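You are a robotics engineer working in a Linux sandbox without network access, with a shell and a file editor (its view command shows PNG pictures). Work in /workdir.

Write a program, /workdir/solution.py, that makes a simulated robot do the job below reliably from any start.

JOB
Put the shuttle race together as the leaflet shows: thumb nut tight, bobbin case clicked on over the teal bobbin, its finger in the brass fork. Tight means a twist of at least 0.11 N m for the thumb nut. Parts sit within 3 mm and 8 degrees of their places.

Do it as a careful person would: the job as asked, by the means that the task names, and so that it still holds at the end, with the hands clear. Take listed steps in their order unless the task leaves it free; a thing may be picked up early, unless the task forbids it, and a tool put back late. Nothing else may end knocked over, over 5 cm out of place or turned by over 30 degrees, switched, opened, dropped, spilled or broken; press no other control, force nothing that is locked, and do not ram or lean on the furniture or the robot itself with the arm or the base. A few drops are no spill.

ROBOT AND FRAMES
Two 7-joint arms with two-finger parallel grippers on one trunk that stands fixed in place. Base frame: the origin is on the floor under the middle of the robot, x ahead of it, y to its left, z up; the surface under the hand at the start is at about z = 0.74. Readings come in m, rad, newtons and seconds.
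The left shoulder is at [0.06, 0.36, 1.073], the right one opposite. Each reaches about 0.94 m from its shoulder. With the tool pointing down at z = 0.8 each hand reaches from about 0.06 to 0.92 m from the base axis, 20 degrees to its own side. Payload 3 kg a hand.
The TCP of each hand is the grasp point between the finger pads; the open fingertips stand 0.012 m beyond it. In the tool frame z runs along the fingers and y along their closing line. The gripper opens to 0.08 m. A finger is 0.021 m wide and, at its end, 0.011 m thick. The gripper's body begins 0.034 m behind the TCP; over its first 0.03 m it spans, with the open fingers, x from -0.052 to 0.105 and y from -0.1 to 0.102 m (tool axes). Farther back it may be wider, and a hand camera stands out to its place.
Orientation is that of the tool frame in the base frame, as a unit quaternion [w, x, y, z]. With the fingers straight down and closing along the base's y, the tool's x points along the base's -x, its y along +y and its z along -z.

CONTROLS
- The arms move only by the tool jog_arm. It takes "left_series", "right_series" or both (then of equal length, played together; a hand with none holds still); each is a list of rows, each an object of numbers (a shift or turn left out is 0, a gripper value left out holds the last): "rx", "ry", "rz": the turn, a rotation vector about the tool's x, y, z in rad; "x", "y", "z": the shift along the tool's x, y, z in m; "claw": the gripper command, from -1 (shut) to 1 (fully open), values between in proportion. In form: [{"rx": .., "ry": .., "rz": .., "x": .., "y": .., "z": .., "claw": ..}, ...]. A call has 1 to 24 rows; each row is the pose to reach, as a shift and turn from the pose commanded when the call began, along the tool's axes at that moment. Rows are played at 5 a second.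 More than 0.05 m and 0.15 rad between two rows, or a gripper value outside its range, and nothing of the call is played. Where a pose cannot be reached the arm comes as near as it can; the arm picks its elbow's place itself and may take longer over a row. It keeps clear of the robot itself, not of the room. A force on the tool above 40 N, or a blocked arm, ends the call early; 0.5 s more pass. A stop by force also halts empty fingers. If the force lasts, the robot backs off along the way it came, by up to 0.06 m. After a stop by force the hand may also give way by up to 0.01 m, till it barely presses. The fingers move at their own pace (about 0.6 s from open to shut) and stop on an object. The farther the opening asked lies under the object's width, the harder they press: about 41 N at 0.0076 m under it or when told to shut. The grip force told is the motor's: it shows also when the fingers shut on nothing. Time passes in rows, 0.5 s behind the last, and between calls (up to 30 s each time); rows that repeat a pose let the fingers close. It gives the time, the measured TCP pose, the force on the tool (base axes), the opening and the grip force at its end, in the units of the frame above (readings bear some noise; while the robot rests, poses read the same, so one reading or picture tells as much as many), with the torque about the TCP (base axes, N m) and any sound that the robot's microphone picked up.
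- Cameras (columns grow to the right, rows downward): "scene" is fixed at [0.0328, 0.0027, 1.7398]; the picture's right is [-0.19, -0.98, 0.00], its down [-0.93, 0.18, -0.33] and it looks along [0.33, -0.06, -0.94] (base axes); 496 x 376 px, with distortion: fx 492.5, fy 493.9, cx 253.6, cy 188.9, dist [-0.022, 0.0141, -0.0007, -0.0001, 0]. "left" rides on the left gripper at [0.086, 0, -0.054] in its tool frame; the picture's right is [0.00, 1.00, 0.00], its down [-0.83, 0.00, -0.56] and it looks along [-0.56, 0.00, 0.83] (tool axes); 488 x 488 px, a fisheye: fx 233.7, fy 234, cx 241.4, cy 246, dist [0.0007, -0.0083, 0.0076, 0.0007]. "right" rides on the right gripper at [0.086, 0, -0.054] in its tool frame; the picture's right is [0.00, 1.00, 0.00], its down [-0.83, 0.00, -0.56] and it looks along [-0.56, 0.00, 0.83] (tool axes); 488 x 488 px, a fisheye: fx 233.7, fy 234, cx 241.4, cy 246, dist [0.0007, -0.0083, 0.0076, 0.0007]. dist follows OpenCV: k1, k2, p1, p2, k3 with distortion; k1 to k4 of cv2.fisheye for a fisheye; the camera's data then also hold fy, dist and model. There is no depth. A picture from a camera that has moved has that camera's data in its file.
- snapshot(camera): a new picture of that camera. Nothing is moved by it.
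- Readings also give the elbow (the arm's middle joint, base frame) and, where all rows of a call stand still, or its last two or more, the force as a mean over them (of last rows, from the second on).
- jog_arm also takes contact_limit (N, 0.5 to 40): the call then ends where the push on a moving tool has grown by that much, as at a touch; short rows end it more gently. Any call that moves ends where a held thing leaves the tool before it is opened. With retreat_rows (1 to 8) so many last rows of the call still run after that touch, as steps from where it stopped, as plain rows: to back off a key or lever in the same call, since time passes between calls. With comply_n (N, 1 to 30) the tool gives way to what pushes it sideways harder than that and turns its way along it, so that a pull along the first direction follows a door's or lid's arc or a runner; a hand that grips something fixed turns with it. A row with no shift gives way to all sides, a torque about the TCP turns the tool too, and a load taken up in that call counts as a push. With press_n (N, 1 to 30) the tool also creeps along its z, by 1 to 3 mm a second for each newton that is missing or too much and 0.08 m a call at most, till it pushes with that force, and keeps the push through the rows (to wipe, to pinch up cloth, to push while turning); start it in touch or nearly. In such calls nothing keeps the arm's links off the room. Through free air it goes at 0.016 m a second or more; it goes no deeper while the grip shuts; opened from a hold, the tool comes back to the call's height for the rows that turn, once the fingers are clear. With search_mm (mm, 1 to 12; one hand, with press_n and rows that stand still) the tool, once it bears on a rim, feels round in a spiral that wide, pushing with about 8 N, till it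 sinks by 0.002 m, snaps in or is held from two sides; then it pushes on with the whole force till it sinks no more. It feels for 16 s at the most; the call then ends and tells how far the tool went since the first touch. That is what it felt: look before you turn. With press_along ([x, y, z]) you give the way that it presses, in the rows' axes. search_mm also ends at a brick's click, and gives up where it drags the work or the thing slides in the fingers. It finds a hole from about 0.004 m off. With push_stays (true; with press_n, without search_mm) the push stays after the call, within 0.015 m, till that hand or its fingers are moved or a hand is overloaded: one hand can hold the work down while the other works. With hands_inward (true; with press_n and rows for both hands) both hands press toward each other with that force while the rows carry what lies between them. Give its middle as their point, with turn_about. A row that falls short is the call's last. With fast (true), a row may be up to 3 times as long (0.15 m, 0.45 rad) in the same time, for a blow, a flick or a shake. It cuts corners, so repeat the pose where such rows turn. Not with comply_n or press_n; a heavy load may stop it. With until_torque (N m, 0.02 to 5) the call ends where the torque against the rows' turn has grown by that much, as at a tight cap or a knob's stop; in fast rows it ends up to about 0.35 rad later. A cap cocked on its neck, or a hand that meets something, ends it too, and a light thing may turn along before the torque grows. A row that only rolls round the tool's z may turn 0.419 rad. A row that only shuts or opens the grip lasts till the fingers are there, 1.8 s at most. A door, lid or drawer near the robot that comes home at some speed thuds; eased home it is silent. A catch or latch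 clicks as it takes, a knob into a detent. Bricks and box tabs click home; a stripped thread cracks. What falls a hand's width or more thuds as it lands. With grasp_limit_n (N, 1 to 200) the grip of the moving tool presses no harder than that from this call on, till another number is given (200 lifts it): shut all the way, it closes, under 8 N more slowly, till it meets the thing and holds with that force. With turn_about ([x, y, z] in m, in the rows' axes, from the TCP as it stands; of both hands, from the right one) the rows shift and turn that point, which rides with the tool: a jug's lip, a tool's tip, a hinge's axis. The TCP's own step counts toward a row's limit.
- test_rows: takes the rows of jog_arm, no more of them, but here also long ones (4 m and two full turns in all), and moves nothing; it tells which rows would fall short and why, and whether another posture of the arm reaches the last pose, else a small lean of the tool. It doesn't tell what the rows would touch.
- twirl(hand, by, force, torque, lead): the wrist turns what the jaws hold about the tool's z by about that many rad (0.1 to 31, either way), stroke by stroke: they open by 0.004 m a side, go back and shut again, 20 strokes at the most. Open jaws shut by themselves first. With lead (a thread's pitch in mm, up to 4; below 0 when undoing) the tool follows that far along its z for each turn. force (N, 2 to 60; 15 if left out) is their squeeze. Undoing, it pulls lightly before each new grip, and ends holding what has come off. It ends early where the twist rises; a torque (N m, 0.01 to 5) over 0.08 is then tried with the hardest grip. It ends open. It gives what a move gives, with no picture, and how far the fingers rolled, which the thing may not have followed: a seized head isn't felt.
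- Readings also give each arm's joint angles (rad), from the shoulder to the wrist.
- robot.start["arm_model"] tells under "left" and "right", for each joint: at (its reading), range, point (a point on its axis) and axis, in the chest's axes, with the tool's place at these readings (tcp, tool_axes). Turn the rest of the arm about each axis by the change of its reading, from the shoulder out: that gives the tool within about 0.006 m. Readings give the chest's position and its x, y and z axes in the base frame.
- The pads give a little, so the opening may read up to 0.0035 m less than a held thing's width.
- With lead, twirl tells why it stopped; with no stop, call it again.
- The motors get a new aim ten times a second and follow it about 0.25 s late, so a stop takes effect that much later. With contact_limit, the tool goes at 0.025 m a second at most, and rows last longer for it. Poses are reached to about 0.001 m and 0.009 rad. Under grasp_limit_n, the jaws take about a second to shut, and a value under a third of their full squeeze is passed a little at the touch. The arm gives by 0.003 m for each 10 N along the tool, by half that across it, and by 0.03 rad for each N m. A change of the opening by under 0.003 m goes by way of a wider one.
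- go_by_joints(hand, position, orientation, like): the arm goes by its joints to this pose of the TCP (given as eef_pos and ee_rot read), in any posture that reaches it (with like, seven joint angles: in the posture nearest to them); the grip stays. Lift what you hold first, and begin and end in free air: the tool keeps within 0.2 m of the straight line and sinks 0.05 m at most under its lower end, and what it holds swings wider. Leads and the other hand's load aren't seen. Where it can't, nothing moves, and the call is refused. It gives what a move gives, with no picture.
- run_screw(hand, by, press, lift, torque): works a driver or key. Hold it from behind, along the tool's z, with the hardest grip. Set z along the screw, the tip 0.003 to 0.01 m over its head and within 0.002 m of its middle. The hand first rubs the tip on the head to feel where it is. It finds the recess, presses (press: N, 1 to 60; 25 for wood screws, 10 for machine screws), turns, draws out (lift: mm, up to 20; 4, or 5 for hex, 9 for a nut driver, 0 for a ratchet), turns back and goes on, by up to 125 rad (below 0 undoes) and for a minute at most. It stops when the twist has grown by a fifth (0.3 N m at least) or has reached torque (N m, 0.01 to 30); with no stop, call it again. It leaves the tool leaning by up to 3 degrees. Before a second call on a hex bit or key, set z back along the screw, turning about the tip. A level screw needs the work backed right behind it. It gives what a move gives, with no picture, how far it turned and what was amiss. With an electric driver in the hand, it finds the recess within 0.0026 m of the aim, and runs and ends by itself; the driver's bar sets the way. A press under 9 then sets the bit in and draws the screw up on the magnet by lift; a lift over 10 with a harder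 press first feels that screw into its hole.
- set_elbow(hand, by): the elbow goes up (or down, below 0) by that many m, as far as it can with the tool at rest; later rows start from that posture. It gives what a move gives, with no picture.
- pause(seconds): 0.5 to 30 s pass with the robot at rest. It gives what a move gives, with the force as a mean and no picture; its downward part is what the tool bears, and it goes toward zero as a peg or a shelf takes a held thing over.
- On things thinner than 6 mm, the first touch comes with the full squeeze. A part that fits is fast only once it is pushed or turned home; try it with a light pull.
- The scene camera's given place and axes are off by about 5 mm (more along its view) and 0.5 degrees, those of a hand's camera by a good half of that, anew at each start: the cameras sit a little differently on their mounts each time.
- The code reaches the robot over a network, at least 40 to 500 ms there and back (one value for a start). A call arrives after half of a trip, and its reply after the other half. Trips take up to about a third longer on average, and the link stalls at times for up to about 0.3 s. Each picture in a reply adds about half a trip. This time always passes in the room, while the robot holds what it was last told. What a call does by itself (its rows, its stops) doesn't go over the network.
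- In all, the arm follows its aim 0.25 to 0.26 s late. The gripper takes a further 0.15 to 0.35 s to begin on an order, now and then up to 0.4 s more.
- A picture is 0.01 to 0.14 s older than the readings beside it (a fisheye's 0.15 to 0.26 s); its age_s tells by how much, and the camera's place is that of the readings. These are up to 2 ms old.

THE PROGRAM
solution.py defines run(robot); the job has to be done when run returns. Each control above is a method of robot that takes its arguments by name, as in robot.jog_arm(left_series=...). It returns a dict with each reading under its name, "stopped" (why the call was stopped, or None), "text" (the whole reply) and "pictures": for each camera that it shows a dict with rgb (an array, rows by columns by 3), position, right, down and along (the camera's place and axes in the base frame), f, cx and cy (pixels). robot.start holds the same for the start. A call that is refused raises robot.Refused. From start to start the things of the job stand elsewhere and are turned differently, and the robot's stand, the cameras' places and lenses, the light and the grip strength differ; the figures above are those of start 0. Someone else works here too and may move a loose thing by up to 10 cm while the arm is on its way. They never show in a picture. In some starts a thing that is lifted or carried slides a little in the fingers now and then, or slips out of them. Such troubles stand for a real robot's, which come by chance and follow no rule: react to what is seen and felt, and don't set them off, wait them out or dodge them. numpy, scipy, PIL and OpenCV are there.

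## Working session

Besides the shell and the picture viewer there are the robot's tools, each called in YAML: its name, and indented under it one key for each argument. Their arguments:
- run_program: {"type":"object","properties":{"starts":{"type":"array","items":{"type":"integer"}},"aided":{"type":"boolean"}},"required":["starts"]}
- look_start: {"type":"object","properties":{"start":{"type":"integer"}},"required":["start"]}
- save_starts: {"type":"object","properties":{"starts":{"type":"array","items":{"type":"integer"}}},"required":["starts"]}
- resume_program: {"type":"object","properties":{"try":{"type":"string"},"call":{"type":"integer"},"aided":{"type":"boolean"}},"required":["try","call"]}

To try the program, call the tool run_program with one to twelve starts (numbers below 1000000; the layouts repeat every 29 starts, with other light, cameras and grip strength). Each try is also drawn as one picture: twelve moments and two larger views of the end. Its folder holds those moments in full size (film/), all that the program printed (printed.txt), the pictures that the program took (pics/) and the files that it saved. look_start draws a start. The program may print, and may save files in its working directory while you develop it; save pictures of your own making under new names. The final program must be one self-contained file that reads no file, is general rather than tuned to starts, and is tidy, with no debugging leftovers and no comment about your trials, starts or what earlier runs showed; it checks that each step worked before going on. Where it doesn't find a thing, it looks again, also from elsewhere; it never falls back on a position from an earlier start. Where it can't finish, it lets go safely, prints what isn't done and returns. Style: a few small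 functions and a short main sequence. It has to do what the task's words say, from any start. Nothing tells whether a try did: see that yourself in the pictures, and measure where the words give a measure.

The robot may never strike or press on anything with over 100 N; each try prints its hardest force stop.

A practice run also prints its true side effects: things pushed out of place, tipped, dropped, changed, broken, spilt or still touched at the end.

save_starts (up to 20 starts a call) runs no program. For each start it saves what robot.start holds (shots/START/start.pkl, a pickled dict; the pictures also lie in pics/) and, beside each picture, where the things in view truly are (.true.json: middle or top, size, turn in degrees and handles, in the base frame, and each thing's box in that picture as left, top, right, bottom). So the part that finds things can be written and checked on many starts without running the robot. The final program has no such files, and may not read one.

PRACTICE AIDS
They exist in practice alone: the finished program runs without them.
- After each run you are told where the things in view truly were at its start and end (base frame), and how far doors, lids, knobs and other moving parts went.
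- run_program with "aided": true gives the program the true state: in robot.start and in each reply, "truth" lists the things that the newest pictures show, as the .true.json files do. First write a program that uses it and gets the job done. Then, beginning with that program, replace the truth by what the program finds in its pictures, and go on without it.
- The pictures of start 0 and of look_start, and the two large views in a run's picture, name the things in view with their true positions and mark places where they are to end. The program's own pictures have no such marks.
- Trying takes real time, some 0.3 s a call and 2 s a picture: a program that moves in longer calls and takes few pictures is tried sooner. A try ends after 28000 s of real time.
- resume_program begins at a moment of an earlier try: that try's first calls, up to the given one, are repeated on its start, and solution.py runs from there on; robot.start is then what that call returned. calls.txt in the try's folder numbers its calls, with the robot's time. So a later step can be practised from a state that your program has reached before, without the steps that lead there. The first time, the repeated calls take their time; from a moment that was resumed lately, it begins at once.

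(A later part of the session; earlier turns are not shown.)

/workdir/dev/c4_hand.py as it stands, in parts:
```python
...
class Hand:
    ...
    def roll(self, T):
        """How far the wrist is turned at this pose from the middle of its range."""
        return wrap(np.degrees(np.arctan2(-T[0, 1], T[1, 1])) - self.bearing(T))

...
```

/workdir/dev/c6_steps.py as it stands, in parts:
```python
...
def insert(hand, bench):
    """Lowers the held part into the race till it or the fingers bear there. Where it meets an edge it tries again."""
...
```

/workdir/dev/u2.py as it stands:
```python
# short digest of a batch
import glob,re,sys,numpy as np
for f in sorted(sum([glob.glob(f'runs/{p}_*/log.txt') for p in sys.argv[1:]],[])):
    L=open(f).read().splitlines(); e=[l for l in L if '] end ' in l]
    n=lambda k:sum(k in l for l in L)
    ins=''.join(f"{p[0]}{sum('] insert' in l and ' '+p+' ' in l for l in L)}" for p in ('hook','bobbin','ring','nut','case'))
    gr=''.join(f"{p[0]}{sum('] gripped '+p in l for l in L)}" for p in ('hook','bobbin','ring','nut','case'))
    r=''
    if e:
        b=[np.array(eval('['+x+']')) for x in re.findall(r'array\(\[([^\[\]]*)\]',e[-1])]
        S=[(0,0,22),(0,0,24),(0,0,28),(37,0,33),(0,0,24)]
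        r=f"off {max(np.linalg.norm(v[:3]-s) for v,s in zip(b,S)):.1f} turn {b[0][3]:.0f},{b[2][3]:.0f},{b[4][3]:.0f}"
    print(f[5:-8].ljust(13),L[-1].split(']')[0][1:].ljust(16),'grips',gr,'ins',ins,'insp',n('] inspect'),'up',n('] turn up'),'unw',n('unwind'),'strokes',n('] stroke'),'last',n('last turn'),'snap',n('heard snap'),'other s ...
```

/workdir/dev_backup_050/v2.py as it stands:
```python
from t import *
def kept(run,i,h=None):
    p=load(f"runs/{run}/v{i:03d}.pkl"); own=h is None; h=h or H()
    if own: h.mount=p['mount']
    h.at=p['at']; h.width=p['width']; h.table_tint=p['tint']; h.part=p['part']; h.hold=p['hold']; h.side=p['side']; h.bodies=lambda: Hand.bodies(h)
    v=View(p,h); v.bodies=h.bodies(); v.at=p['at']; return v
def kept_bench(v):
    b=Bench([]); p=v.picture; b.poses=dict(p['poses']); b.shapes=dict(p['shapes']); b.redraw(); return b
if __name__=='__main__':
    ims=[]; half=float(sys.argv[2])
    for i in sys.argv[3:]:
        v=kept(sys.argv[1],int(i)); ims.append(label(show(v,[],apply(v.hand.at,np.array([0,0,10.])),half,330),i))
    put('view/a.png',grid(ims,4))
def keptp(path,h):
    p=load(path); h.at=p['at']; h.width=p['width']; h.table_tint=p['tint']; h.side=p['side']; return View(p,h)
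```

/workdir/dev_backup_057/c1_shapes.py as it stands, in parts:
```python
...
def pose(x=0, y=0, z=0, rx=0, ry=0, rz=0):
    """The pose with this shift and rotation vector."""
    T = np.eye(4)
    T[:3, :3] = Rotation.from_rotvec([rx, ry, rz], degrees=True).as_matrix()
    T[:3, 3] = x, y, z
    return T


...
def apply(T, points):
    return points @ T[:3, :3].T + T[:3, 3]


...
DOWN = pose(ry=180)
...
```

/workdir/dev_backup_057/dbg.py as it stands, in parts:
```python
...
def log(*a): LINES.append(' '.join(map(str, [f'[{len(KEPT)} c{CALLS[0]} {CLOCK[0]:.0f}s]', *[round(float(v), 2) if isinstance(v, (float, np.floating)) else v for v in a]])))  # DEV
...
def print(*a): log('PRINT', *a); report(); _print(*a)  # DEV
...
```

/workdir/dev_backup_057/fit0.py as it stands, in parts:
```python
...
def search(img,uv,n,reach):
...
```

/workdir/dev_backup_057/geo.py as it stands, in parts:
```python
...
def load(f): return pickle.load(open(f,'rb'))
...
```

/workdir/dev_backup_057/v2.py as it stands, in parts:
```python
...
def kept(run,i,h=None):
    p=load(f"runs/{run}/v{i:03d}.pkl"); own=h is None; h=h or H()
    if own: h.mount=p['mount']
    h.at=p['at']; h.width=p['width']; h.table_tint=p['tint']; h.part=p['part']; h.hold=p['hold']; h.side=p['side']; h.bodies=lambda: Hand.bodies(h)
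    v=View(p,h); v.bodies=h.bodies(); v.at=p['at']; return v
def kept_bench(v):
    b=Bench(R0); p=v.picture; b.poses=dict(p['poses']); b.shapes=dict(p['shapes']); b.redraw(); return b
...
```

```bash
cd /workdir; python3 dev/u2.py 059; grep -E "PRINT|  jog|turn up|inspect|grip |gripped|unwind" runs/059_start150/log.txt | cut -c1-230 | sed -n 12,60p
```

```text
059_start144  69 c385 744s     grips h1b1r2n1c2 ins h3b1r3n1c1 insp 14 up 0 unw 0 strokes 12 last 1 snap 1 other sounds 0 off 0.7 turn -2,-0,-0 | stopped in row 7 (left hand): th; stopped in row 4 (left hand): th;
059_start145  87 c472 962s     grips h1b1r1n5c1 ins h4b1r4n1c1 insp 19 up 2 unw 0 strokes 12 last 1 snap 1 other sounds 0 off 1.0 turn -1,-0,-0 | the hook is no longer there.; stopped in row 11 (left hand): t; stopped in row 9 (left hand): th;
059_start146  113 c563 1181s   grips h1b3r1n1c3 ins h2b1r1n1c1 insp 29 up 1 unw 0 strokes 12 last 1 snap 1 other sounds 0 off 1.4 turn 2,-0,-2 | stopped in row 7 (right hand): t; the race was moved.; stopped in row 6 (right hand): t; stopped in row 8 (right hand): t;
059_start147  57 c318 677s     grips h1b1r1n1c1 ins h1b1r1n1c1 insp 12 up 0 unw 0 strokes 12 last 1 snap 1 other sounds 0 off 0.6 turn -2,0,0 |
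059_start148  61 c340 672s     grips h1b1r1n1c2 ins h1b1r1n1c1 insp 13 up 0 unw 0 strokes 12 last 1 snap 1 other sounds 0 off 1.0 turn -1,0,1 |
059_start149  88 c494 856s     grips h1b1r1n2c3 ins h1b1r3n5c11 insp 16 up 0 unw 0 strokes 12 last 1 snap 1 other sounds 0 off 1.0 turn 4,1,-1 |
059_start150  103 c563 1089s   grips h3b1r1n8c1 ins h1b2r2n1c3 insp 23 up 6 unw 0 strokes 12 last 1 snap 1 other sounds 1 off 1.0 turn -1,-0,-1 | stopped in row 4 (right hand): t; stopped in row 6 (right hand): t; the hand did not get where it wa; the nut did not come up.; stopped in row 24 (right hand): ;
059_start151  64 c358 729s     grips h1b1r1n1c2 ins h1b1r1n4c1 insp 13 up 1 unw 0 strokes 12 last 1 snap 1 other sounds 0 off 1.4 turn -1,0,1 |
059_start152  59 c325 612s     grips h1b1r1n1c1 ins h1b1r1n1c3 insp 12 up 0 unw 0 strokes 12 last 1 snap 1 other sounds 0 off 0.6 turn 1,0,0 |
059_start153  62 c354 680s     grips h1b1r1n1c1 ins h2b1r1n2c4 insp 12 up 0 unw 0 strokes 12 last 1 snap 1 other sounds 0 off 0.9 turn -4,-0,-2 |
059_start154  65 c346 660s     grips h1b1r2n2c1 ins h1b1r1n1c1 insp 14 up 0 unw 0 strokes 12 last 1 snap 1 other sounds 0 off 1.0 turn -2,0,-2 | stopped in row 3 (left hand): th; stopped in row 6 (left hand): th;
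059_start155  65 c366 730s     grips h1b1r1n1c1 ins h6b1r1n2c1 insp 13 up 0 unw 0 strokes 12 last 1 snap 1 other sounds 0 off 1.2 turn -1,0,0 |
[31 c139 284s] inspect right hook [(0.73, 0)] [ 0.1  0.1 -0.   1.2  0.   0. ]
[33 c146 297s] inspect right bobbin [(0.68, 1)] [-0.2  0.1  1.4  0.   1.1  0. ]
[33 c146 297s] grip right bobbin [-0. -0. 15. 90.] 20.2 cost 0.21 0.0 roll 42.77 lean 0.0
[35 c155 314s] gripped bobbin short 0.24 width 19.7 20.2 14.7
[39 c179 365s] inspect right bobbin [(0.71, 0)] [-0.1 -0.1 -0.3  0.   0.   0. ]
[41 c186 375s] inspect right ring [(0.75, 4)] [-0.1 -0.6  3.1  0.3  4.4  4. ]
[41 c186 375s] grip right ring [  0.   24.8  17.9 -90. ] 13.8 cost 0.04 0.03 roll -8.31 lean 0.0
[43 c195 392s] gripped ring short 0.14 width 13.0 13.8 16.6
[47 c218 436s] inspect right ring [(0.99, 0)] [-0.4 -0.2 -0.   0.5  0.   0. ]
[49 c225 448s] inspect right nut [(0.85, 0)] [ 0.1  0.5 -0.   0.   0.   0. ]
[49 c225 448s] grip right nut [-0.  -0.  15.5 90. ] 19.4 cost 0.02 0.0 roll -3.17 lean 0.0
[51 c234 463s] gripped nut short 1.2 width 19.0 19.4 14.6
[51 c236 469s]   jog stopped in row 6 (right hand): the held thing left the tool; the commanded pose is now the measured one [73.48 27.96 31.26 -0.09  0.24  3.78] {'contact_limit': 8} at [369.4   47.2  778.1   -0.13   0.13  93.56]
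[51 c236 469s] PRINT Looking again: stopped in row 6 (right hand): the held thing left the tool; the commanded pose is now the measured one.
[53 c244 478s] inspect right nut [(0.61, 0), (0.61, 0), (0.8, 178), (0.8, 178), (0.8, 178)] [ -0.3   0.4  15.4  -0.  178.4 180. ]
[53 c244 478s] turn up nut 35.85 [  1.82  -2.74  -0.83 -14.33 -27.27 -54.15] 19.92 98.36 tilts 28.0 52.0
[55 c254 505s] gripped nut short -0.05 width 18.9 19.92 12.1
[55 c258 515s]   jog  [ 12.14  -2.46 -10.5   -3.63  -3.26   3.03] {'contact_limit': 8} at [ 432.4     9.9   786.8    68.43    9.2  -151.07] [0.7, -0.4, -0.9]
[55 c258 515s] PRINT Looking again: the hand did not get where it was sent.
[55 c260 531s]   jog stopped in row 5 (right hand): the arm was blocked (hand on something outside); the commanded pose is now the  [ 4.27  1.4   3.64  1.26 -1.79  1.81] {'contact_limit': 8} at [ 439.1    14.8  1036.1  -106.05  11
[55 c262 534s]   jog stopped in row 2 (right hand): the arm was blocked (hand on something outside); the commanded pose is now the  [ 1.35  0.29 25.17 -0.33 -0.34  0.01] {} at [ 438.9    16.4  1036.1  -105.65  111.9    30.1 ] [0.3
[57 c271 548s] inspect right nut [(-0.01, 3), (-0.01, 16), (-0.01, 17), (-0.01, 17), (-0.01, 21)] [-17.5 -81.5   4.1   0.   20.7 180. ]
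[60 c281 567s] inspect right nut [(0.8, 180)] [ -0.1   0.1  15.7   0.  179.7 180. ]
[60 c281 567s] turn up nut 35.97 [ -0.59  -2.93  -1.16 -24.35 -20.12 -98.09] 19.93 100.23 tilts 28.0 52.0
[62 c291 584s] gripped nut short -1.38 width 19.1 19.93 14.6
[62 c292 586s]   jog stopped in row 4 (right hand): the held thing left the tool; the commanded pose is now the measured one [-0.12  0.31  0.64 -0.06  0.03 -0.04] {'contact_limit': 5} at [453.8   91.8  765.9   24.51 -20.29  98.31]
[62 c294 589s] PRINT Looking again: the nut did not come up.
[64 c302 599s] inspect right nut [(0.83, 179)] [  0.1   0.5  15.6   0.  178.8 180. ]
[64 c302 599s] turn up nut 41.46 [  -2.58   -5.46    2.3    -0.78    1.19 -113.31] 20.01 127.99 tilts 0.0 52.0
[66 c311 615s] gripped nut short 0.17 width 19.1 20.01 13.5
[68 c324 642s] inspect right nut [(0.72, 178)] [-12.4   7.1  19.1  -0.  178.3 128. ]
[68 c324 642s] turn up nut 36.16 [  0.91  -2.61  -0.98 -16.2  -23.33 -72.  ] 19.9 101.48 tilts 28.0 52.0
[70 c335 666s] gripped nut short 0.07 width 18.6 19.9 13.9
[70 c337 675s]   jog stopped in row 24 (right hand): the held thing left the tool; the commanded pose is now the measured one [ 0.2   0.76  0.    0.23 -0.09  0.2 ] {'contact_limit': 8} at [492.1   37.3  779.    12.99  41.36 -34.09
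[70 c337 675s] PRINT Looking again: stopped in row 24 (right hand): the held thing left the tool; the commanded pose is now the measured one.
[72 c346 687s] inspect right nut [(-0.03, 90), (-0.01, 16), (-0.01, 15), (-0.01, 15), (-0.01, 15)] [-20.8  62.1   4.2   0.   15.4 180. ]
[75 c356 705s] inspect right nut [(0.79, 179)] [  0.8  -0.3  15.5   0.  178.7 180. ]
[75 c356 705s] turn up nut 34.12 [  0.08   3.09  -0.91  40.92  40.78 -80.62] 19.89 99.35 tilts 52.0 28.0
[77 c365 724s] gripped nut short -0.67 width 18.9 19.89 14.2
[79 c377 746s] inspect right nut [(0.53, 9), (0.71, 86), (0.75, 86), (0.77, 89), (0.77, 89)] [-1.4 -7.3 12.4 -0.  89.  90. ]
[79 c377 746s] turn up nut 12.23 [ -0.41   7.42  12.03  92.78  97.5  -46.22] 19.75 24.96 tilts 36.0 28.0
[81 c387 768s] gripped nut short -0.63 width 18.8 19.75 13.6
[83 c400 791s] inspect right nut [(0.85, 0)] [-0.6  0.2 -0.   0.   0.   0. ]
[83 c400 791s] grip right nut [-0.  -0.  15.5 80. ] 19.4 cost 0.02 0.0 roll -4.29 lean 0.0
[85 c410 806s] gripped nut short 0.7 width 19.0 19.4 13.9
[88 c428 837s] inspect right nut [(0.82, 3)] [-0.6 -0.7 -0.2  0.   3.2  0. ]
[91 c500 980s] inspect right nut [(0.9, 0)] [-0.7  0.3 -0.5  0.   0.   0. ]
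[93 c507 989s] inspect right case [(0.79, 0)] [-0.7 -0.1  0.   0.5  0.   0. ]
[93 c507 989s] grip right case [   0.    0.   20. -130.] 24.6 cost 0.49 0.0 roll 98.61 lean 0.0
```

```bash
cd /workdir; grep -nE "^\[(53|54|55|56|57) " runs/059_start150/log.txt | grep -v follow | cut -c1-330; grep -E "^(25[5-9]|26[0-6]) " runs/059_start150/calls.txt; ls runs/059_start150/film
```

```text
120:[53 c244 478s] inspect right nut [(0.61, 0), (0.61, 0), (0.8, 178), (0.8, 178), (0.8, 178)] [ -0.3   0.4  15.4  -0.  178.4 180. ]
121:[53 c244 478s] located nut [ -0.3   0.4  15.4  -0.  178.4 180. ]
122:[53 c244 478s] sits nut [ 17.41  72.21 -17.08  -1.37 178.36] ('true', array([ 53.8,  72.5,   0. , 106. ]), 180)
123:[53 c244 478s] turn up nut 35.85 [  1.82  -2.74  -0.83 -14.33 -27.27 -54.15] 19.92 98.36 tilts 28.0 52.0
124:[53 c246 494s]   SHORT right [404.7  37.3 776.9] -6.73 [ 0.51  0.55  0.41  2.25  1.57  0.1  -2.25] : row 1
125:[53 c246 494s]   elbow [ 0.07  0.68  0.7   2.45  0.18 -0.17 -1.12] [ 0.51  0.55  0.41  2.25  1.57  0.1  -2.25] [-0.1  0.8 -0.1] 2.5 
127:[54 c248 495s] hover nut 0.56 [ 0.66  0.2  -0.53 -0.13 -0.01 -0.01]
128:[55 c254 505s] in hand nut 0.48 [ 0.16  0.26 -0.55 -0.18  2.08  0.11] 18.9 [ -0.   -0.1  15.7  -0.  176.3 180. ]
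129:[55 c254 505s] gripped nut short -0.05 width 18.9 19.92 12.1
130:[55 c257 514s]   SHORT right [432.5   9.8 786.8] 105.48 [ 1.96  1.11 -0.96  2.53 -0.04 -0.58 -1.84] : row 2 (row 2: joint 6 at its end (1 is at the shoulder); short by 0.007 m and 0.105 rad)
131:[55 c258 515s]   jog  [ 12.14  -2.46 -10.5   -3.63  -3.26   3.03] {'contact_limit': 8} at [ 432.4     9.9   786.8    68.43    9.2  -151.07] [0.7, -0.4, -0.9]
132:[55 c258 515s] PRINT Looking again: the hand did not get where it was sent.
133:[55 c260 531s]   jog stopped in row 5 (right hand): the arm was blocked (hand on something outside); the commanded pose is now the  [ 4.27  1.4   3.64  1.26 -1.79  1.81] {'contact_limit': 8} at [ 439.1    14.8  1036.1  -106.05  112.15   30.16] [-0.9, -0.2, -0.6]
134:[55 c261 533s]   heard thud
135:[55 c262 534s]   jog stopped in row 2 (right hand): the arm was blocked (hand on something outside); the commanded pose is now the  [ 1.35  0.29 25.17 -0.33 -0.34  0.01] {} at [ 438.9    16.4  1036.1  -105.65  111.9    30.1 ] [0.3, 0.2, 0.7]
136:[55 c265 542s]   SHORT right [439.5  76.8 899.4] -4.5 [ 1.37  0.38 -0.53  2.1   0.28  0.73 -0.9 ] : row 1
137:[55 c265 542s]   elbow [ 1.78  0.55 -0.96  2.08  0.62  0.83 -1.12] [ 1.37  0.38 -0.53  2.1   0.28  0.73 -0.9 ] [-0.1  0.1 -0.2] 1.6 
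138:[56 c269 547s]   SHORT right [438.1  23.  810.5] -0.86 [ 1.01  0.44 -0.2   2.25  0.19  0.46 -0.9 ] : row 1
139:[56 c269 547s]   elbow [ 1.24  0.48 -0.42  2.24  0.4   0.49 -1.05] [ 1.01  0.44 -0.2   2.25  0.19  0.46 -0.9 ] [ 0.  -0.1 -0.4] 1.3 
141:[57 c271 548s] inspect right nut [(-0.01, 3), (-0.01, 16), (-0.01, 17), (-0.01, 17), (-0.01, 21)] [-17.5 -81.5   4.1   0.   20.7 180. ]
255 506.8 s jog_arm
256 512.7 s jog_arm
257 514.0 s jog_arm
258 515.2 s pause
259 529.0 s jog_arm
260 531.1 s jog_arm
261 532.8 s jog_arm
262 533.9 s jog_arm
263 539.4 s jog_arm
264 540.9 s jog_arm
265 542.5 s set_elbow
266 543.7 s pause
00_0s.png
01_35s.png
02_76s.png
03_143s.png
04_182s.png
05_258s.png
06_336s.png
07_469s.png
08_588s.png
09_816s.png
10_954s.png
11_1089s.png
```

View /workdir/runs/059_start150/film.png

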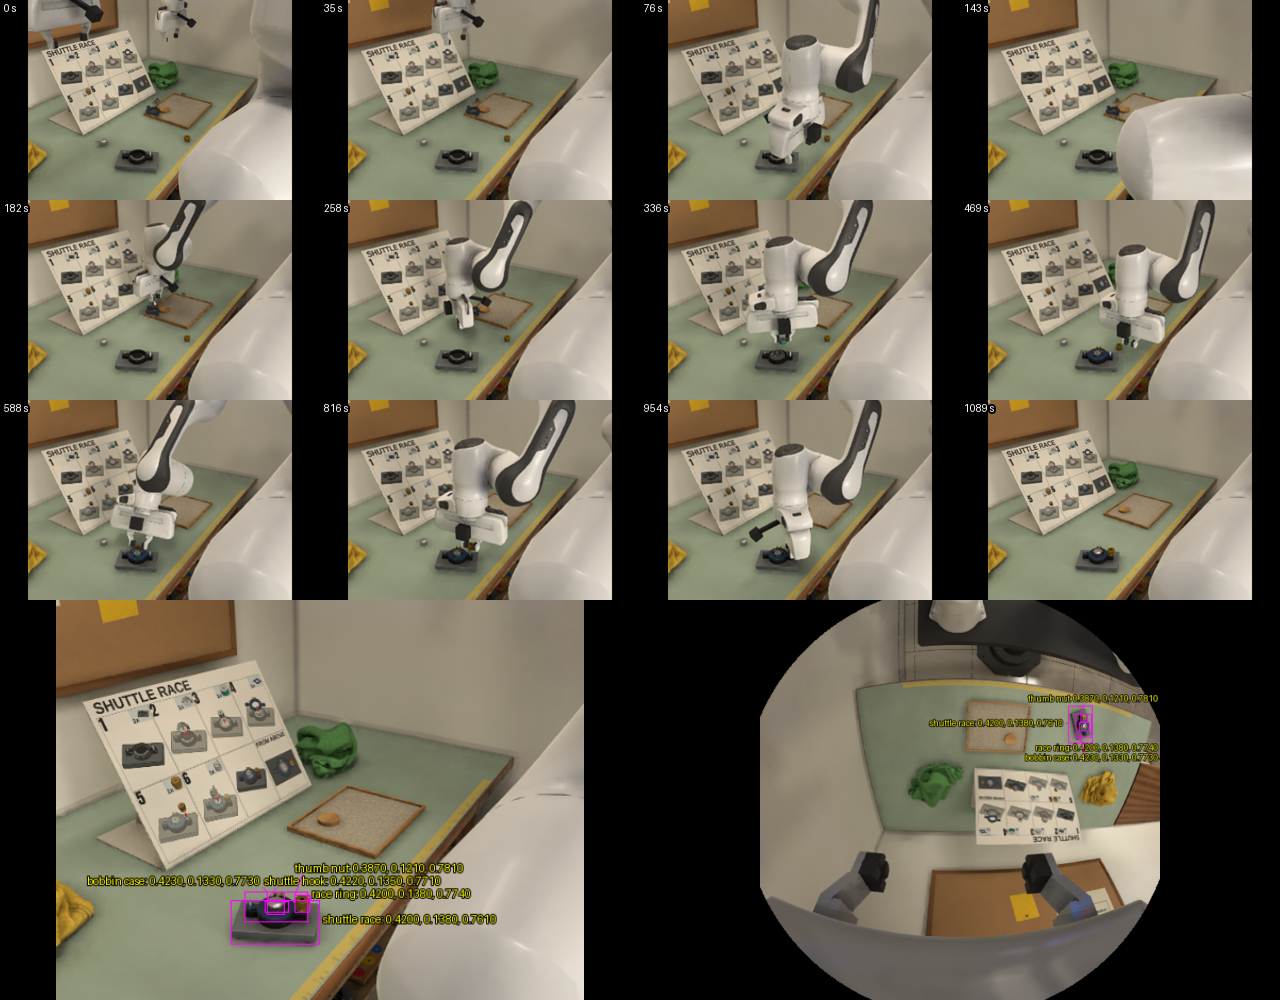

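```bash
cd /workdir; grep -E "insert left case|insert right case|in hand case|grip \w+ case|gripped case|sits case|press" runs/059_start149/log.txt | cut -c1-210; echo; grep -E "PRINT|  jog|turn up|inspect \w+ nut|gripped nut|insert \w+ nut|race anew" runs/059_start145/log.txt | cut -c1-230
```

```text
[59 c338 592s] sits case [-147.9   223.36  -23.68  171.52    0.  ] ('true', array([-147.7,  222.4,    0. ,  172. ]), 0)
[59 c338 592s] grip left case [   0.    0.   20. -130.] 24.6 cost 0.36 0.44 roll -72.28 lean 0.0
[61 c347 622s] in hand case 0.41 [ 0.09  0.25 -1.02  0.38  0.47 -0.45] 24.3 [ 0.1  0.4  1.  -0.2  0.6  0. ]
[61 c347 622s] gripped case short -0.5 width 24.3 24.6 13.1
[62 c352 638s] in hand case 0.52 [-0.03  0.26 -0.81  0.45  0.86  0.01] 24.3 [-0.5 -0.2  0.4 -0.9  1.   0. ]
[62 c355 643s] insert left case [0. 0.] above 0.0 base [ 0.38  0.52 33.6   0.27] tips 41.0 ('true', array([-0.4,  0.3, 34. , -8. ]), 0)
[64 c364 653s] sits case [ -0.35   0.35   2.58 -11.7    4.99] ('true', array([ -0.7,  -0.6,  24. , -12. ]), 5)
[64 c364 653s] grip left case [  -2.57   -3.06   23.5  -130.  ] 24.6 cost 7.91 0.44 roll 81.76 lean 0.0
[66 c373 668s] in hand case 0.48 [ 0.33 -0.37 -0.67 -2.49  0.68  3.38] 23.9 [-0.3  0.3  2.1  0.5  6.3  7. ]
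[66 c373 668s] gripped case short -1.27 width 23.9 24.6 12.9
[67 c377 673s] in hand case 0.44 [ 0.05 -0.47 -0.41 -3.46  1.59  1.71] 23.9 [-0.3  0.5  1.4  2.   4.   4. ]
[67 c380 678s] insert left case [0. 0.] above 5.7 base [ 0.4  -0.14 35.63  0.12] tips 46.7 ('true', array([ 0.8,  0.4, 35. , -4. ]), 4)
[68 c383 680s] in hand case 0.5 [-0.47 -0.41 -0.15 -2.19  2.68  3.75] 23.8 [0.4 1.4 0.7 0.9 3.7 4. ]
[68 c386 688s] insert left case [-0.07  0.07] above -4.1 base [-0.18 -0.36 25.83  0.17] tips 36.9 ('true', array([-0.1,  0.3, 25. , -4. ]), 5)
[70 c395 698s] sits case [ 0.88  0.74  2.84 -5.36  4.5 ] ('true', array([-0.1,  0.3, 25. , -4. ]), 4)
[71 c400 723s] press 8 2.4 [] ('true', array([-0.1, -0.7, 24. , -5. ]), 6)
[71 c401 726s] press 18 2.0 [] ('true', array([-1.2,  0.2, 24. , -5. ]), 6)
[73 c410 735s] grip left case [-0.  -0.  23.5 50. ] 24.6 cost 6.28 0.4 roll -92.7 lean 0.0
[75 c420 752s] in hand case 0.4 [-0.26  0.75 -0.01  1.41  0.26  1.37] 24.0 [-0.2 -0.4  1.7 -1.1  2.5  4. ]
[75 c420 752s] gripped case short 1.69 width 24.0 24.6 12.6
[76 c424 757s] in hand case 0.55 [-0.41  0.26 -0.03  0.42  0.75  0.06] 24.0 [-0.1  0.1  1.2  0.3  0.7  0. ]
[76 c427 762s] insert left case [0. 0.] above 9.9 base [-0.56 -0.03 37.87  0.  ] tips 50.9 ('true', array([-0.7,  0.2, 37. , -0. ]), 0)
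[77 c430 764s] in hand case 0.55 [-0.4   0.25 -0.14  0.37  0.69  0.43] 24.0 [0.  0.3 1.2 0.1 1.  0. ]
[77 c433 769s] insert left case [-0.07  0.07] above 10.1 base [ 0.29  0.29 38.07 -0.07] tips 51.1 ('true', array([ 0.1,  1.3, 37. , -0. ]), 2)
[78 c437 773s] in hand case 0.51 [-0.22  0.32 -0.25  0.13 -0.31  0.67] 24.0 [ 0.5  0.3  1.4 -0.2  0.5  2. ]
[78 c440 777s] insert left case [ 0.02 -0.2 ] above 9.3 base [-0.18  0.27 37.27 -0.01] tips 50.3 ('true', array([ 0.1,  1.3, 36. , -0. ]), 2)
[79 c443 780s] in hand case 0.53 [-0.28  0.28 -0.2  -0.63 -0.29  0.7 ] 23.9 [ 0.1  0.3  1.4 -0.2  0.9  2. ]
[79 c446 785s] insert left case [0.18 0.24] above 9.4 base [-0.09  0.51 37.37 -0.02] tips 50.4 ('true', array([ 0.1,  1.3, 36. , -0. ]), 2)
[80 c449 788s] in hand case 0.53 [-0.17  0.28 -0.36 -0.94 -0.48  1.12] 23.9 [ 0.9 -0.   1.  -0.6  1.3  2. ]
[80 c452 793s] insert left case [-0.39 -0.07] above 9.2 base [-0.88  0.77 37.17 -0.01] tips 50.2 ('true', array([-1.1,  2.1, 36. , -1. ]), 2)
[81 c455 795s] in hand case 0.52 [-0.31  0.19 -0.56 -0.87 -0.19  1.23] 23.9 [0.6 0.2 1.8 0.3 0.7 2. ]
[81 c458 800s] insert left case [ 0.42 -0.27] above 9.1 base [-0.01  0.12 37.07 -0.02] tips 50.1 ('true', array([ 0. ,  1.3, 36. , -1. ]), 3)
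[82 c461 803s] in hand case 0.52 [-0.1   0.13 -0.6  -0.97 -1.1   1.22] 23.9 [ 0.8 -0.5  2.2  0.3  1.4  3. ]
[82 c464 808s] insert left case [-0.16  0.58] above 9.2 base [-0.34  0.68 37.17  0.15] tips 50.2 ('true', array([-1.1,  2.1, 36. , -1. ]), 4)
[83 c467 810s] in hand case 0.51 [-0.11 -0.07 -0.72 -1.6  -1.17  1.47] 23.9 [ 0.7 -0.2  1.7  0.2  2.2  4. ]
[83 c470 817s] insert left case [-0.32 -0.62] above 0.0 base [-0.8  -0.33 27.97 -0.03] tips 41.0 ('true', array([-0.8,  0.2, 27. , -1. ]), 4)
[85 c479 827s] sits case [ 0.8   0.86  0.   -2.02  0.01] ('true', array([ 0.2,  0.3, 25. , -1. ]), 0)
[86 c484 839s] press 8 0.5 ['snap'] ('true', array([ 0.2,  0.3, 24. , -1. ]), 0)
[88 c491 846s] sits case [-0.47  0.52  0.   -2.34  0.01] ('true', array([ 0.2,  0.3, 24. , -1. ]), 0)
[88 c491 846s] sits case [-0.47  0.52  0.   -2.34  0.01] ('true', array([ 0.2,  0.3, 24. , -1. ]), 0)

[19 c67 162s] PRINT Looking again: the hook is no longer there.
[51 c224 464s] inspect left nut [(0.81, 0)] [-0.4  0.6  0.   0.   0.   0. ]
[53 c234 482s] gripped nut short -0.3 width 18.7 19.4 23.1
[53 c236 493s]   jog stopped in row 11 (left hand): the held thing left the tool; the commanded pose is now the measured one [-78.66 -77.52  11.83   0.22  -0.31  11.02] {'contact_limit': 8} at [422.3   37.7  796.    -0.13  -0.13 -
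[53 c236 493s] PRINT Looking again: stopped in row 11 (left hand): the held thing left the tool; the commanded pose is now the measured one.
[55 c246 506s] inspect left nut [(-0.0, 1), (0.29, 90), (0.42, 89), (0.49, 87), (0.56, 91)] [  8.    1.9   9.9   0.   90.7 180. ]
[57 c253 523s] inspect left nut [(0.8, 179)] [ -0.5  -0.3  15.3   0.  179.1 180. ]
[57 c253 523s] turn up nut 35.05 [  3.12  -0.14  -0.97 -78.51   1.87 158.07] 19.86 99.19 tilts 52.0 28.0
[59 c262 544s] gripped nut short 0.83 width 18.6 19.86 19.4
[61 c275 570s] inspect left nut [(0.49, 0), (0.62, 78), (0.62, 78), (0.62, 78), (0.62, 78)] [-1.2  8.8 14.2 -0.  78.1 73. ]
[61 c275 570s] turn up nut 13.83 [  0.26   5.38  13.1   93.63  88.55 -54.13] 19.77 32.07 tilts 18.0 28.0
[63 c286 595s] gripped nut short 0.21 width 19.0 19.77 19.1
[65 c299 618s] inspect left nut [(0.78, 0)] [-0.1 -0.2 -0.  -0.   0.   0. ]
[67 c308 633s] gripped nut short 1.1 width 18.9 19.4 23.4
[67 c310 642s] PRINT Looking again: stopped in row 9 (left hand): the force on the tool changed by as much as was asked; the commanded pose now lies on the row's line, as far along as the tool got.
[69 c323 664s] inspect left nut [(0.77, 3)] [ 0.2 -0.2 -0.2 -0.   3.   0. ]
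[71 c333 680s] gripped nut short -0.29 width 19.2 19.4 22.2
[72 c341 698s] insert left nut [0. 0.] above -1.44 base [ 37.39  -0.01  37.06 -70.04] tips 40.8 ('true', array([ 37.1,  -0.4,  38. , 101. ]), 0)
[74 c351 712s] inspect left nut [(0.74, 2)] [ 0.2 -0.3 -0.3 -0.   1.5  0. ]
[77 c421 864s] inspect left nut [(0.87, 0)] [ 0.7 -0.2 -0.5 -0.   0.   0. ]
[87 c469 952s] PRINT The shuttle race is together.
```

```bash
cd /workdir; cat > dev/u3.py <<'E'
import glob,re,sys,numpy as np
from collections import defaultdict
R=defaultdict(list)
for f in sorted(sum([glob.glob(f'runs/{p}_*/log.txt') for p in sys.argv[1:]],[])):
    for l in open(f):
        m=re.search(r"insert (\w+) (\w+) \[(.*?)\] above (\S+) base \[(.*?)\] tips (\S+) \('true', array\(\[(.*?)\]",l)
        if m:
            R[m[2]].append([*map(float,m[3].split()),float(m[4]),*map(float,m[5].split()),*map(float,m[7].split(','))])
for n,r in R.items():
    r=np.array(r); ok=r[:,2]<1.3; first=(r[:,0]==0)&(r[:,1]==0)
    x0=37*(n=='nut')
    print(n,len(r),'first ok',ok[first].mean().round(2),'all ok',ok.mean().round(2),'| failed true xy mean',(r[~ok,7:9].mean(0)-[x0,0]).round(2),'sd',r[~ok,7:9].std(0).round(2),'| ok true xy mean',(r[ok,7:9].mean(0)-[x0,0]).round(2),'sd',r[ok,7:9].std(0).round(2))
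    print('   fail heights',np.unique(r[~ok,9],return_counts=True))
    for k in np.unique(r[:,:2],axis=0):
        s=(r[:,:2]==k).all(1); print('   ',k,s.sum(),ok[s].mean().round(2),end=';')
    print()
E
python3 dev/u3.py 051 052 053 057 059
```

```text
hook 112 first ok 0.47 all ok 0.38 | failed true xy mean [-0.57 -0.66] sd [1.25 0.74] | ok true xy mean [-0.04 -0.45] sd [0.52 0.48]
   fail heights (array([22., 24., 25., 26., 27., 28.]), array([ 3,  3,  4, 21, 36,  2]))
    [-0.83  0.34] 1 0.0;    [-0.39 -0.07] 5 0.2;    [-0.32 -0.62] 3 0.33;    [-0.16  0.58] 3 0.0;    [-0.07  0.07] 24 0.42;    [0. 0.] 47 0.47;    [ 0.02 -0.2 ] 14 0.36;    [0.18 0.24] 9 0.33;    [ 0.42 -0.27] 4 0.25;    [0.75 0.27] 2 0.0;
bobbin 50 first ok 0.94 all ok 0.94 | failed true xy mean [ 0.8  -1.73] sd [0.82 0.59] | ok true xy mean [0.1  0.06] sd [0.62 0.66]
   fail heights (array([36., 39.]), array([1, 2]))
    [-0.07  0.07] 3 1.0;    [0. 0.] 47 0.94;
ring 80 first ok 0.67 all ok 0.59 | failed true xy mean [ 0.03 -0.22] sd [0.83 0.75] | ok true xy mean [-0.13  0.04] sd [0.69 0.61]
   fail heights (array([32., 33., 34., 35., 36., 37., 39., 40., 41., 42.]), array([2, 2, 2, 7, 2, 1, 2, 5, 8, 2]))
    [-0.39 -0.07] 2 0.0;    [-0.16  0.58] 2 1.0;    [-0.07  0.07] 16 0.5;    [0. 0.] 46 0.67;    [ 0.02 -0.2 ] 8 0.5;    [0.18 0.24] 4 0.5;    [ 0.42 -0.27] 2 0.0;
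nut 95 first ok 0.64 all ok 0.47 | failed true xy mean [-0.09 -0.19] sd [0.83 0.78] | ok true xy mean [ 0.06 -0.  ] sd [0.37 0.48]
   fail heights (array([41., 42., 43.]), array([24, 24,  2]))
    [-0.83  0.34] 1 1.0;    [-0.39 -0.07] 4 0.0;    [-0.32 -0.62] 1 0.0;    [-0.16  0.58] 3 0.67;    [-0.07  0.07] 16 0.31;    [0. 0.] 45 0.64;    [ 0.02 -0.2 ] 11 0.18;    [0.18 0.24] 9 0.56;    [ 0.42 -0.27] 4 0.25;    [0.75 0.27] 1 0.0;
case 105 first ok 0.57 all ok 0.5 | failed true xy mean [0.45 0.85] sd [0.78 0.81] | ok true xy mean [0.01 0.01] sd [0.78 0.63]
   fail heights (array([33., 34., 35., 36., 37.]), array([ 1,  2, 18, 15, 16]))
    [-0.39 -0.07] 3 0.0;    [-0.32 -0.62] 3 1.0;    [-0.16  0.58] 3 0.0;    [-0.07  0.07] 23 0.48;    [0. 0.] 53 0.57;    [ 0.02 -0.2 ] 12 0.58;    [0.18 0.24] 5 0.4;    [ 0.42 -0.27] 3 0.0;
```

```bash
cd /workdir; grep -E "^\[(64|65|66|67|68|69) " runs/059_start145/log.txt | cut -c1-260; grep -E "^(30[6-9]|31[0-9]) " runs/059_start145/calls.txt | tr '\n' ';'; python3 - <<'E'
import pickle,numpy as np
np.set_printoptions(precision=1,suppress=True)
for i in (66,67,68):
    p=pickle.load(open(f'runs/059_start145/v{i:03d}.pkl','rb'))
    print(i,p['at'][:3,3],p['at'][:3,0].round(2),np.array(p['joints']),{k:(v[:3,3]) for k,v in p['poses'].items()},{k:(t['centre'],t['yaw']) for k,t in p['truth'].items() if k in('shuttle race','thumb nut','leaflet')})
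E
```

```text
[64 c295 613s]    follow race 0.48 [-0.01 -0.6   0.28] [ 0.9  0.6 -0.   0.3  0.   0. ]
[64 c297 616s]   SHORT left [372.3  73.  809.6] 10.82 [ 0.26  0.25  0.42  2.62 -0.34  0.3  -0.35] : row 1
[64 c297 616s]   elbow [ 0.26  0.25  0.42  2.62 -0.34  0.3  -0.35] [ 0.26  0.25  0.42  2.62 -0.34  0.3  -0.35] [-0.1 -0.2 -0.1] 1.2 
[65 c299 618s] inspect left nut [(0.78, 0)] [-0.1 -0.2 -0.  -0.   0.   0. ]
[65 c299 618s] located nut [-0.1 -0.2 -0.  -0.   0.   0. ]
[65 c299 618s] sits nut [-47.24 116.86 -32.51 -89.27   0.  ] ('true', array([-10. , 115.8,   0. ,  89. ]), 0)
[65 c299 618s] grip left nut [  0.    0.   15.5 -90. ] 19.4 cost 0.02 0.0 roll -3.03 lean 0.0
[66 c302 623s] hover nut 0.5 [ 0.07  0.45  0.09 -0.38 -0.    0.01]
[67 c308 633s] in hand nut 0.46 [ 0.04  0.26 -0.31 -0.18  0.64 -0.01] 18.9 [ 0.5 -0.   0.3 -0.   0.7  0. ]
[67 c308 633s] gripped nut short 1.1 width 18.9 19.4 23.4
[67 c310 642s] PRINT Looking again: stopped in row 9 (left hand): the force on the tool changed by as much as was asked; the commanded pose now lies on the row's line, as far along as the tool got.
[67 c317 658s]   SHORT left [368.1  69.4 811.6] -3.78 [ 0.19  0.25  0.48  2.62 -0.39  0.31 -0.57] : row 1
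[67 c317 658s]   elbow [ 0.2   0.26  0.48  2.62 -0.39  0.32 -0.57] [ 0.19  0.25  0.48  2.62 -0.39  0.31 -0.57] [0.2 0.4 0.1] 1.1 
[68 c321 663s]   SHORT left [370.6 122.3 811.9] 0.29 [ 0.12  0.18  0.46  2.73 -0.32  0.26 -0.55] : row 1
[68 c321 663s]   elbow [ 0.12  0.18  0.46  2.73 -0.32  0.26 -0.55] [ 0.12  0.18  0.46  2.73 -0.32  0.26 -0.55] [-0.2 -0.4  0.1] 1.1 
[69 c323 664s] inspect left nut [(0.77, 3)] [ 0.2 -0.2 -0.2 -0.   3.   0. ]
[69 c323 664s] located nut [ 0.2 -0.2 -0.2 -0.   3.   0. ]
[69 c323 664s] sits nut [ -0.17 116.19 -32.67 -81.64   3.02] ('true', array([ 28.7, 119.3,   0. ,  95. ]), 0)
[69 c323 664s] grip left nut [  0.    0.   15.5 -90. ] 19.4 cost 0.0 0.0 roll -0.7 lean 0.0
306 631.4 s pause;307 632.8 s pause;308 633.1 s snapshot;309 634.9 s jog_arm;310 641.9 s jog_arm;311 648.1 s jog_arm;312 650.1 s jog_arm;313 652.1 s jog_arm;314 653.5 s jog_arm;315 654.8 s jog_arm;316 657.3 s jog_arm;317 658.4 s set_elbow;318 659.7 s pause;319 660.0 s snapshot;66 [367.9  83.  779.4] [-0.  1.  0.] [ 0.3  0.3  0.3  2.6 -0.5  0.2 -0.5] {'tray': array([ 424.2, -268.1,  740. ]), 'race': array([485.9,  91.6, 740. ]), 'case': array([368.1, -92.5, 740. ]), 'nut': array([368.9,  82.8, 740. ])} {'shuttle race': ([0.485, 0.091, 0.761], 89.0), 'thumb nut': ([0.369, 0.083, 0.748], 178.0), 'leaflet': ([0.683, -0.118, 0.873], -90.0)}
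67 [369.2  82.7 756.5] [-0.  1.  0.] [ 0.4  0.4  0.2  2.6 -0.6  0.2 -0.4] {'tray': array([ 424.2, -268.1,  740. ]), 'race': array([485.9,  91.6, 740. ]), 'case': array([368.1, -92.5, 740. ])} {'shuttle race': ([0.485, 0.091, 0.761], 89.0), 'thumb nut': ([0.369, 0.083, 0.748], 177.0), 'leaflet': ([0.683, -0.118, 0.873], -90.0)}
68 [368.1  69.4 811.5] [ 0.  1. -0.] [ 0.2  0.3  0.5  2.6 -0.4  0.3 -0.6] {'tray': array([ 424.2, -268.1,  740. ]), 'race': array([485.9,  91.6, 740. ]), 'case': array([368.1, -92.5, 740. ])} {'shuttle race': ([0.487, 0.093, 0.761], 86.0), 'thumb nut': ([0.37, 0.13, 0.748], -179.0), 'leaflet': ([0.683, -0.118, 0.873], -90.0)}
```

```bash
cd /workdir; cat dev/v2.py | head -40; cat > dev/u4.py <<'E'
from v2 import *
v=kept('059_start145',67); b=kept_bench(v); h=v.hand
p=load('runs/059_start145/v067.pkl')
h.sign=1; h.side='left'; h.shoulder=np.array([60,360]); h.home=pose(420,360,1380)@DOWN
h.aim=pose(z=10)@p['aim']; h.part='nut'; h.hold=p['hold']; h.width=p['width']; h.swivel=h.twist=0; b.hands=[h]
def follow(rows,*a,**k):
    for i,T in enumerate(rows): print(i+1,T[:3,3],round(h.roll(T)),'nut',apply(inv(b.poses['race']),(T@h.hold)[:3,3]),np.linalg.det(T[:3,:3]).round(3))
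    raise SystemExit
h.follow=follow
insert(h,b)
E
python3 dev/u4.py
```

```text
from t import *
class R0:
    start={f'{s}_{k}':v for s in('left','right') for k,v in dict(ee_rot=[0,0,1,0],eef_pos=[.5,0,1],gripper_width=.08).items()}
    start.update({'left_joint angles':[0]*7,'right_joint angles':[0]*7,'text':''})
def kept(run,i,h=None):
    p=load(f"runs/{run}/v{i:03d}.pkl"); own=h is None; h=h or H()
    if own: h.mount=p['mount']
    h.at=p['at']; h.width=p['width']; h.table_tint=p['tint']; h.part=p['part']; h.hold=p['hold']; h.side=p['side']; h.bodies=lambda: Hand.bodies(h)
    v=View(p,h); v.bodies=h.bodies(); v.at=p['at']; return v
def kept_bench(v):
    b=Bench(R0); p=v.picture; b.poses=dict(p['poses']); b.shapes=dict(p['shapes']); b.redraw(); return b
if __name__=='__main__':
    ims=[]; half=float(sys.argv[2])
    for i in sys.argv[3:]:
        v=kept(sys.argv[1],int(i)); ims.append(label(show(v,[],apply(v.hand.at,np.array([0,0,10.])),half,330),i))
    put('view/a.png',grid(ims,4))
def keptp(path,h):
    p=load(path); h.at=p['at']; h.width=p['width']; h.table_tint=p['tint']; h.side=p['side']; return View(p,h)Traceback (most recent call last):
  File "/workdir/dev/u4.py", line 10, in <module>
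    insert(h,b)
    ~~~~~~^^^^^
  File "dev/c6_steps.py", line 194, in insert
    turn = min(turns, key=lambda turn: seat_cost(hand, bench, tool(turn, bears))
               + abs(hand.roll(tool(turn, bears)) - hand.roll(hand.aim)) / 100)
  File "dev/c6_steps.py", line 194, in <lambda>
    turn = min(turns, key=lambda turn: seat_cost(hand, bench, tool(turn, bears))
                                       ~~~~~~~~~^^^^^^^^^^^^^^^^^^^^^^^^^^^^^^^^
  File "dev/c6_steps.py", line 32, in seat_cost
    return hand.strain(T) + bench.overlap(apply(T, BODY), wide) / 2
           ^^^^^^^^^^^
AttributeError: 'H' object has no attribute 'strain'
```

```bash
cd /workdir; sed -i "s/h=v.hand$/h=b.hands[0]/" dev/u4.py; python3 dev/u4.py; grep -E "^\[(69|70|71|72) " runs/059_start145/log.txt | grep -E "follow race|in hand|insert" | cut -c1-200
```

```text
1 [369.03  82.74 777.51] -3 nut [-10.21 116.76  21.  ] 1.0
2 [385.79  89.29 777.51] -2 nut [ -3.47 100.08  21.  ] 1.0
3 [402.55  95.83 799.79] -2 nut [ 3.28 83.4  43.29] 1.0
4 [419.3  102.38 804.3 ] -1 nut [10.02 66.72 47.8 ] 1.0
5 [436.06 108.93 804.3 ] 0 nut [16.77 50.04 47.8 ] 1.0
6 [452.82 115.48 805.8 ] 1 nut [23.51 33.36 49.3 ] 1.0
7 [469.58 122.02 805.8 ] 2 nut [30.26 16.68 49.3 ] 1.0
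8 [486.34 128.57 805.8 ] 3 nut [37.  -0.  49.3] 1.0
9 [486.34 128.57 809.5 ] 3 nut [37.  0. 53.] 1.0
[71 c333 680s] in hand nut 0.52 [-0.53  0.11 -1.06 -0.5   3.24 -0.02] 19.2 [ 0.1  0.1  0.9 -0.   2.9  2. ]
[72 c338 692s]    follow race 0.36 [ 0.8  -1.51 -2.94] [ 0.4 -0.6 -0.   0.4  0.   0. ]
[72 c338 692s] in hand nut 0.51 [-0.16 -0.12 -0.73 -1.35  0.59 -0.01] 19.2 [-0.1  0.2  0.8 -0.   1.2  2. ]
[72 c341 698s] insert left nut [0. 0.] above -1.44 base [ 37.39  -0.01  37.06 -70.04] tips 40.8 ('true', array([ 37.1,  -0.4,  38. , 101. ]), 0)
```

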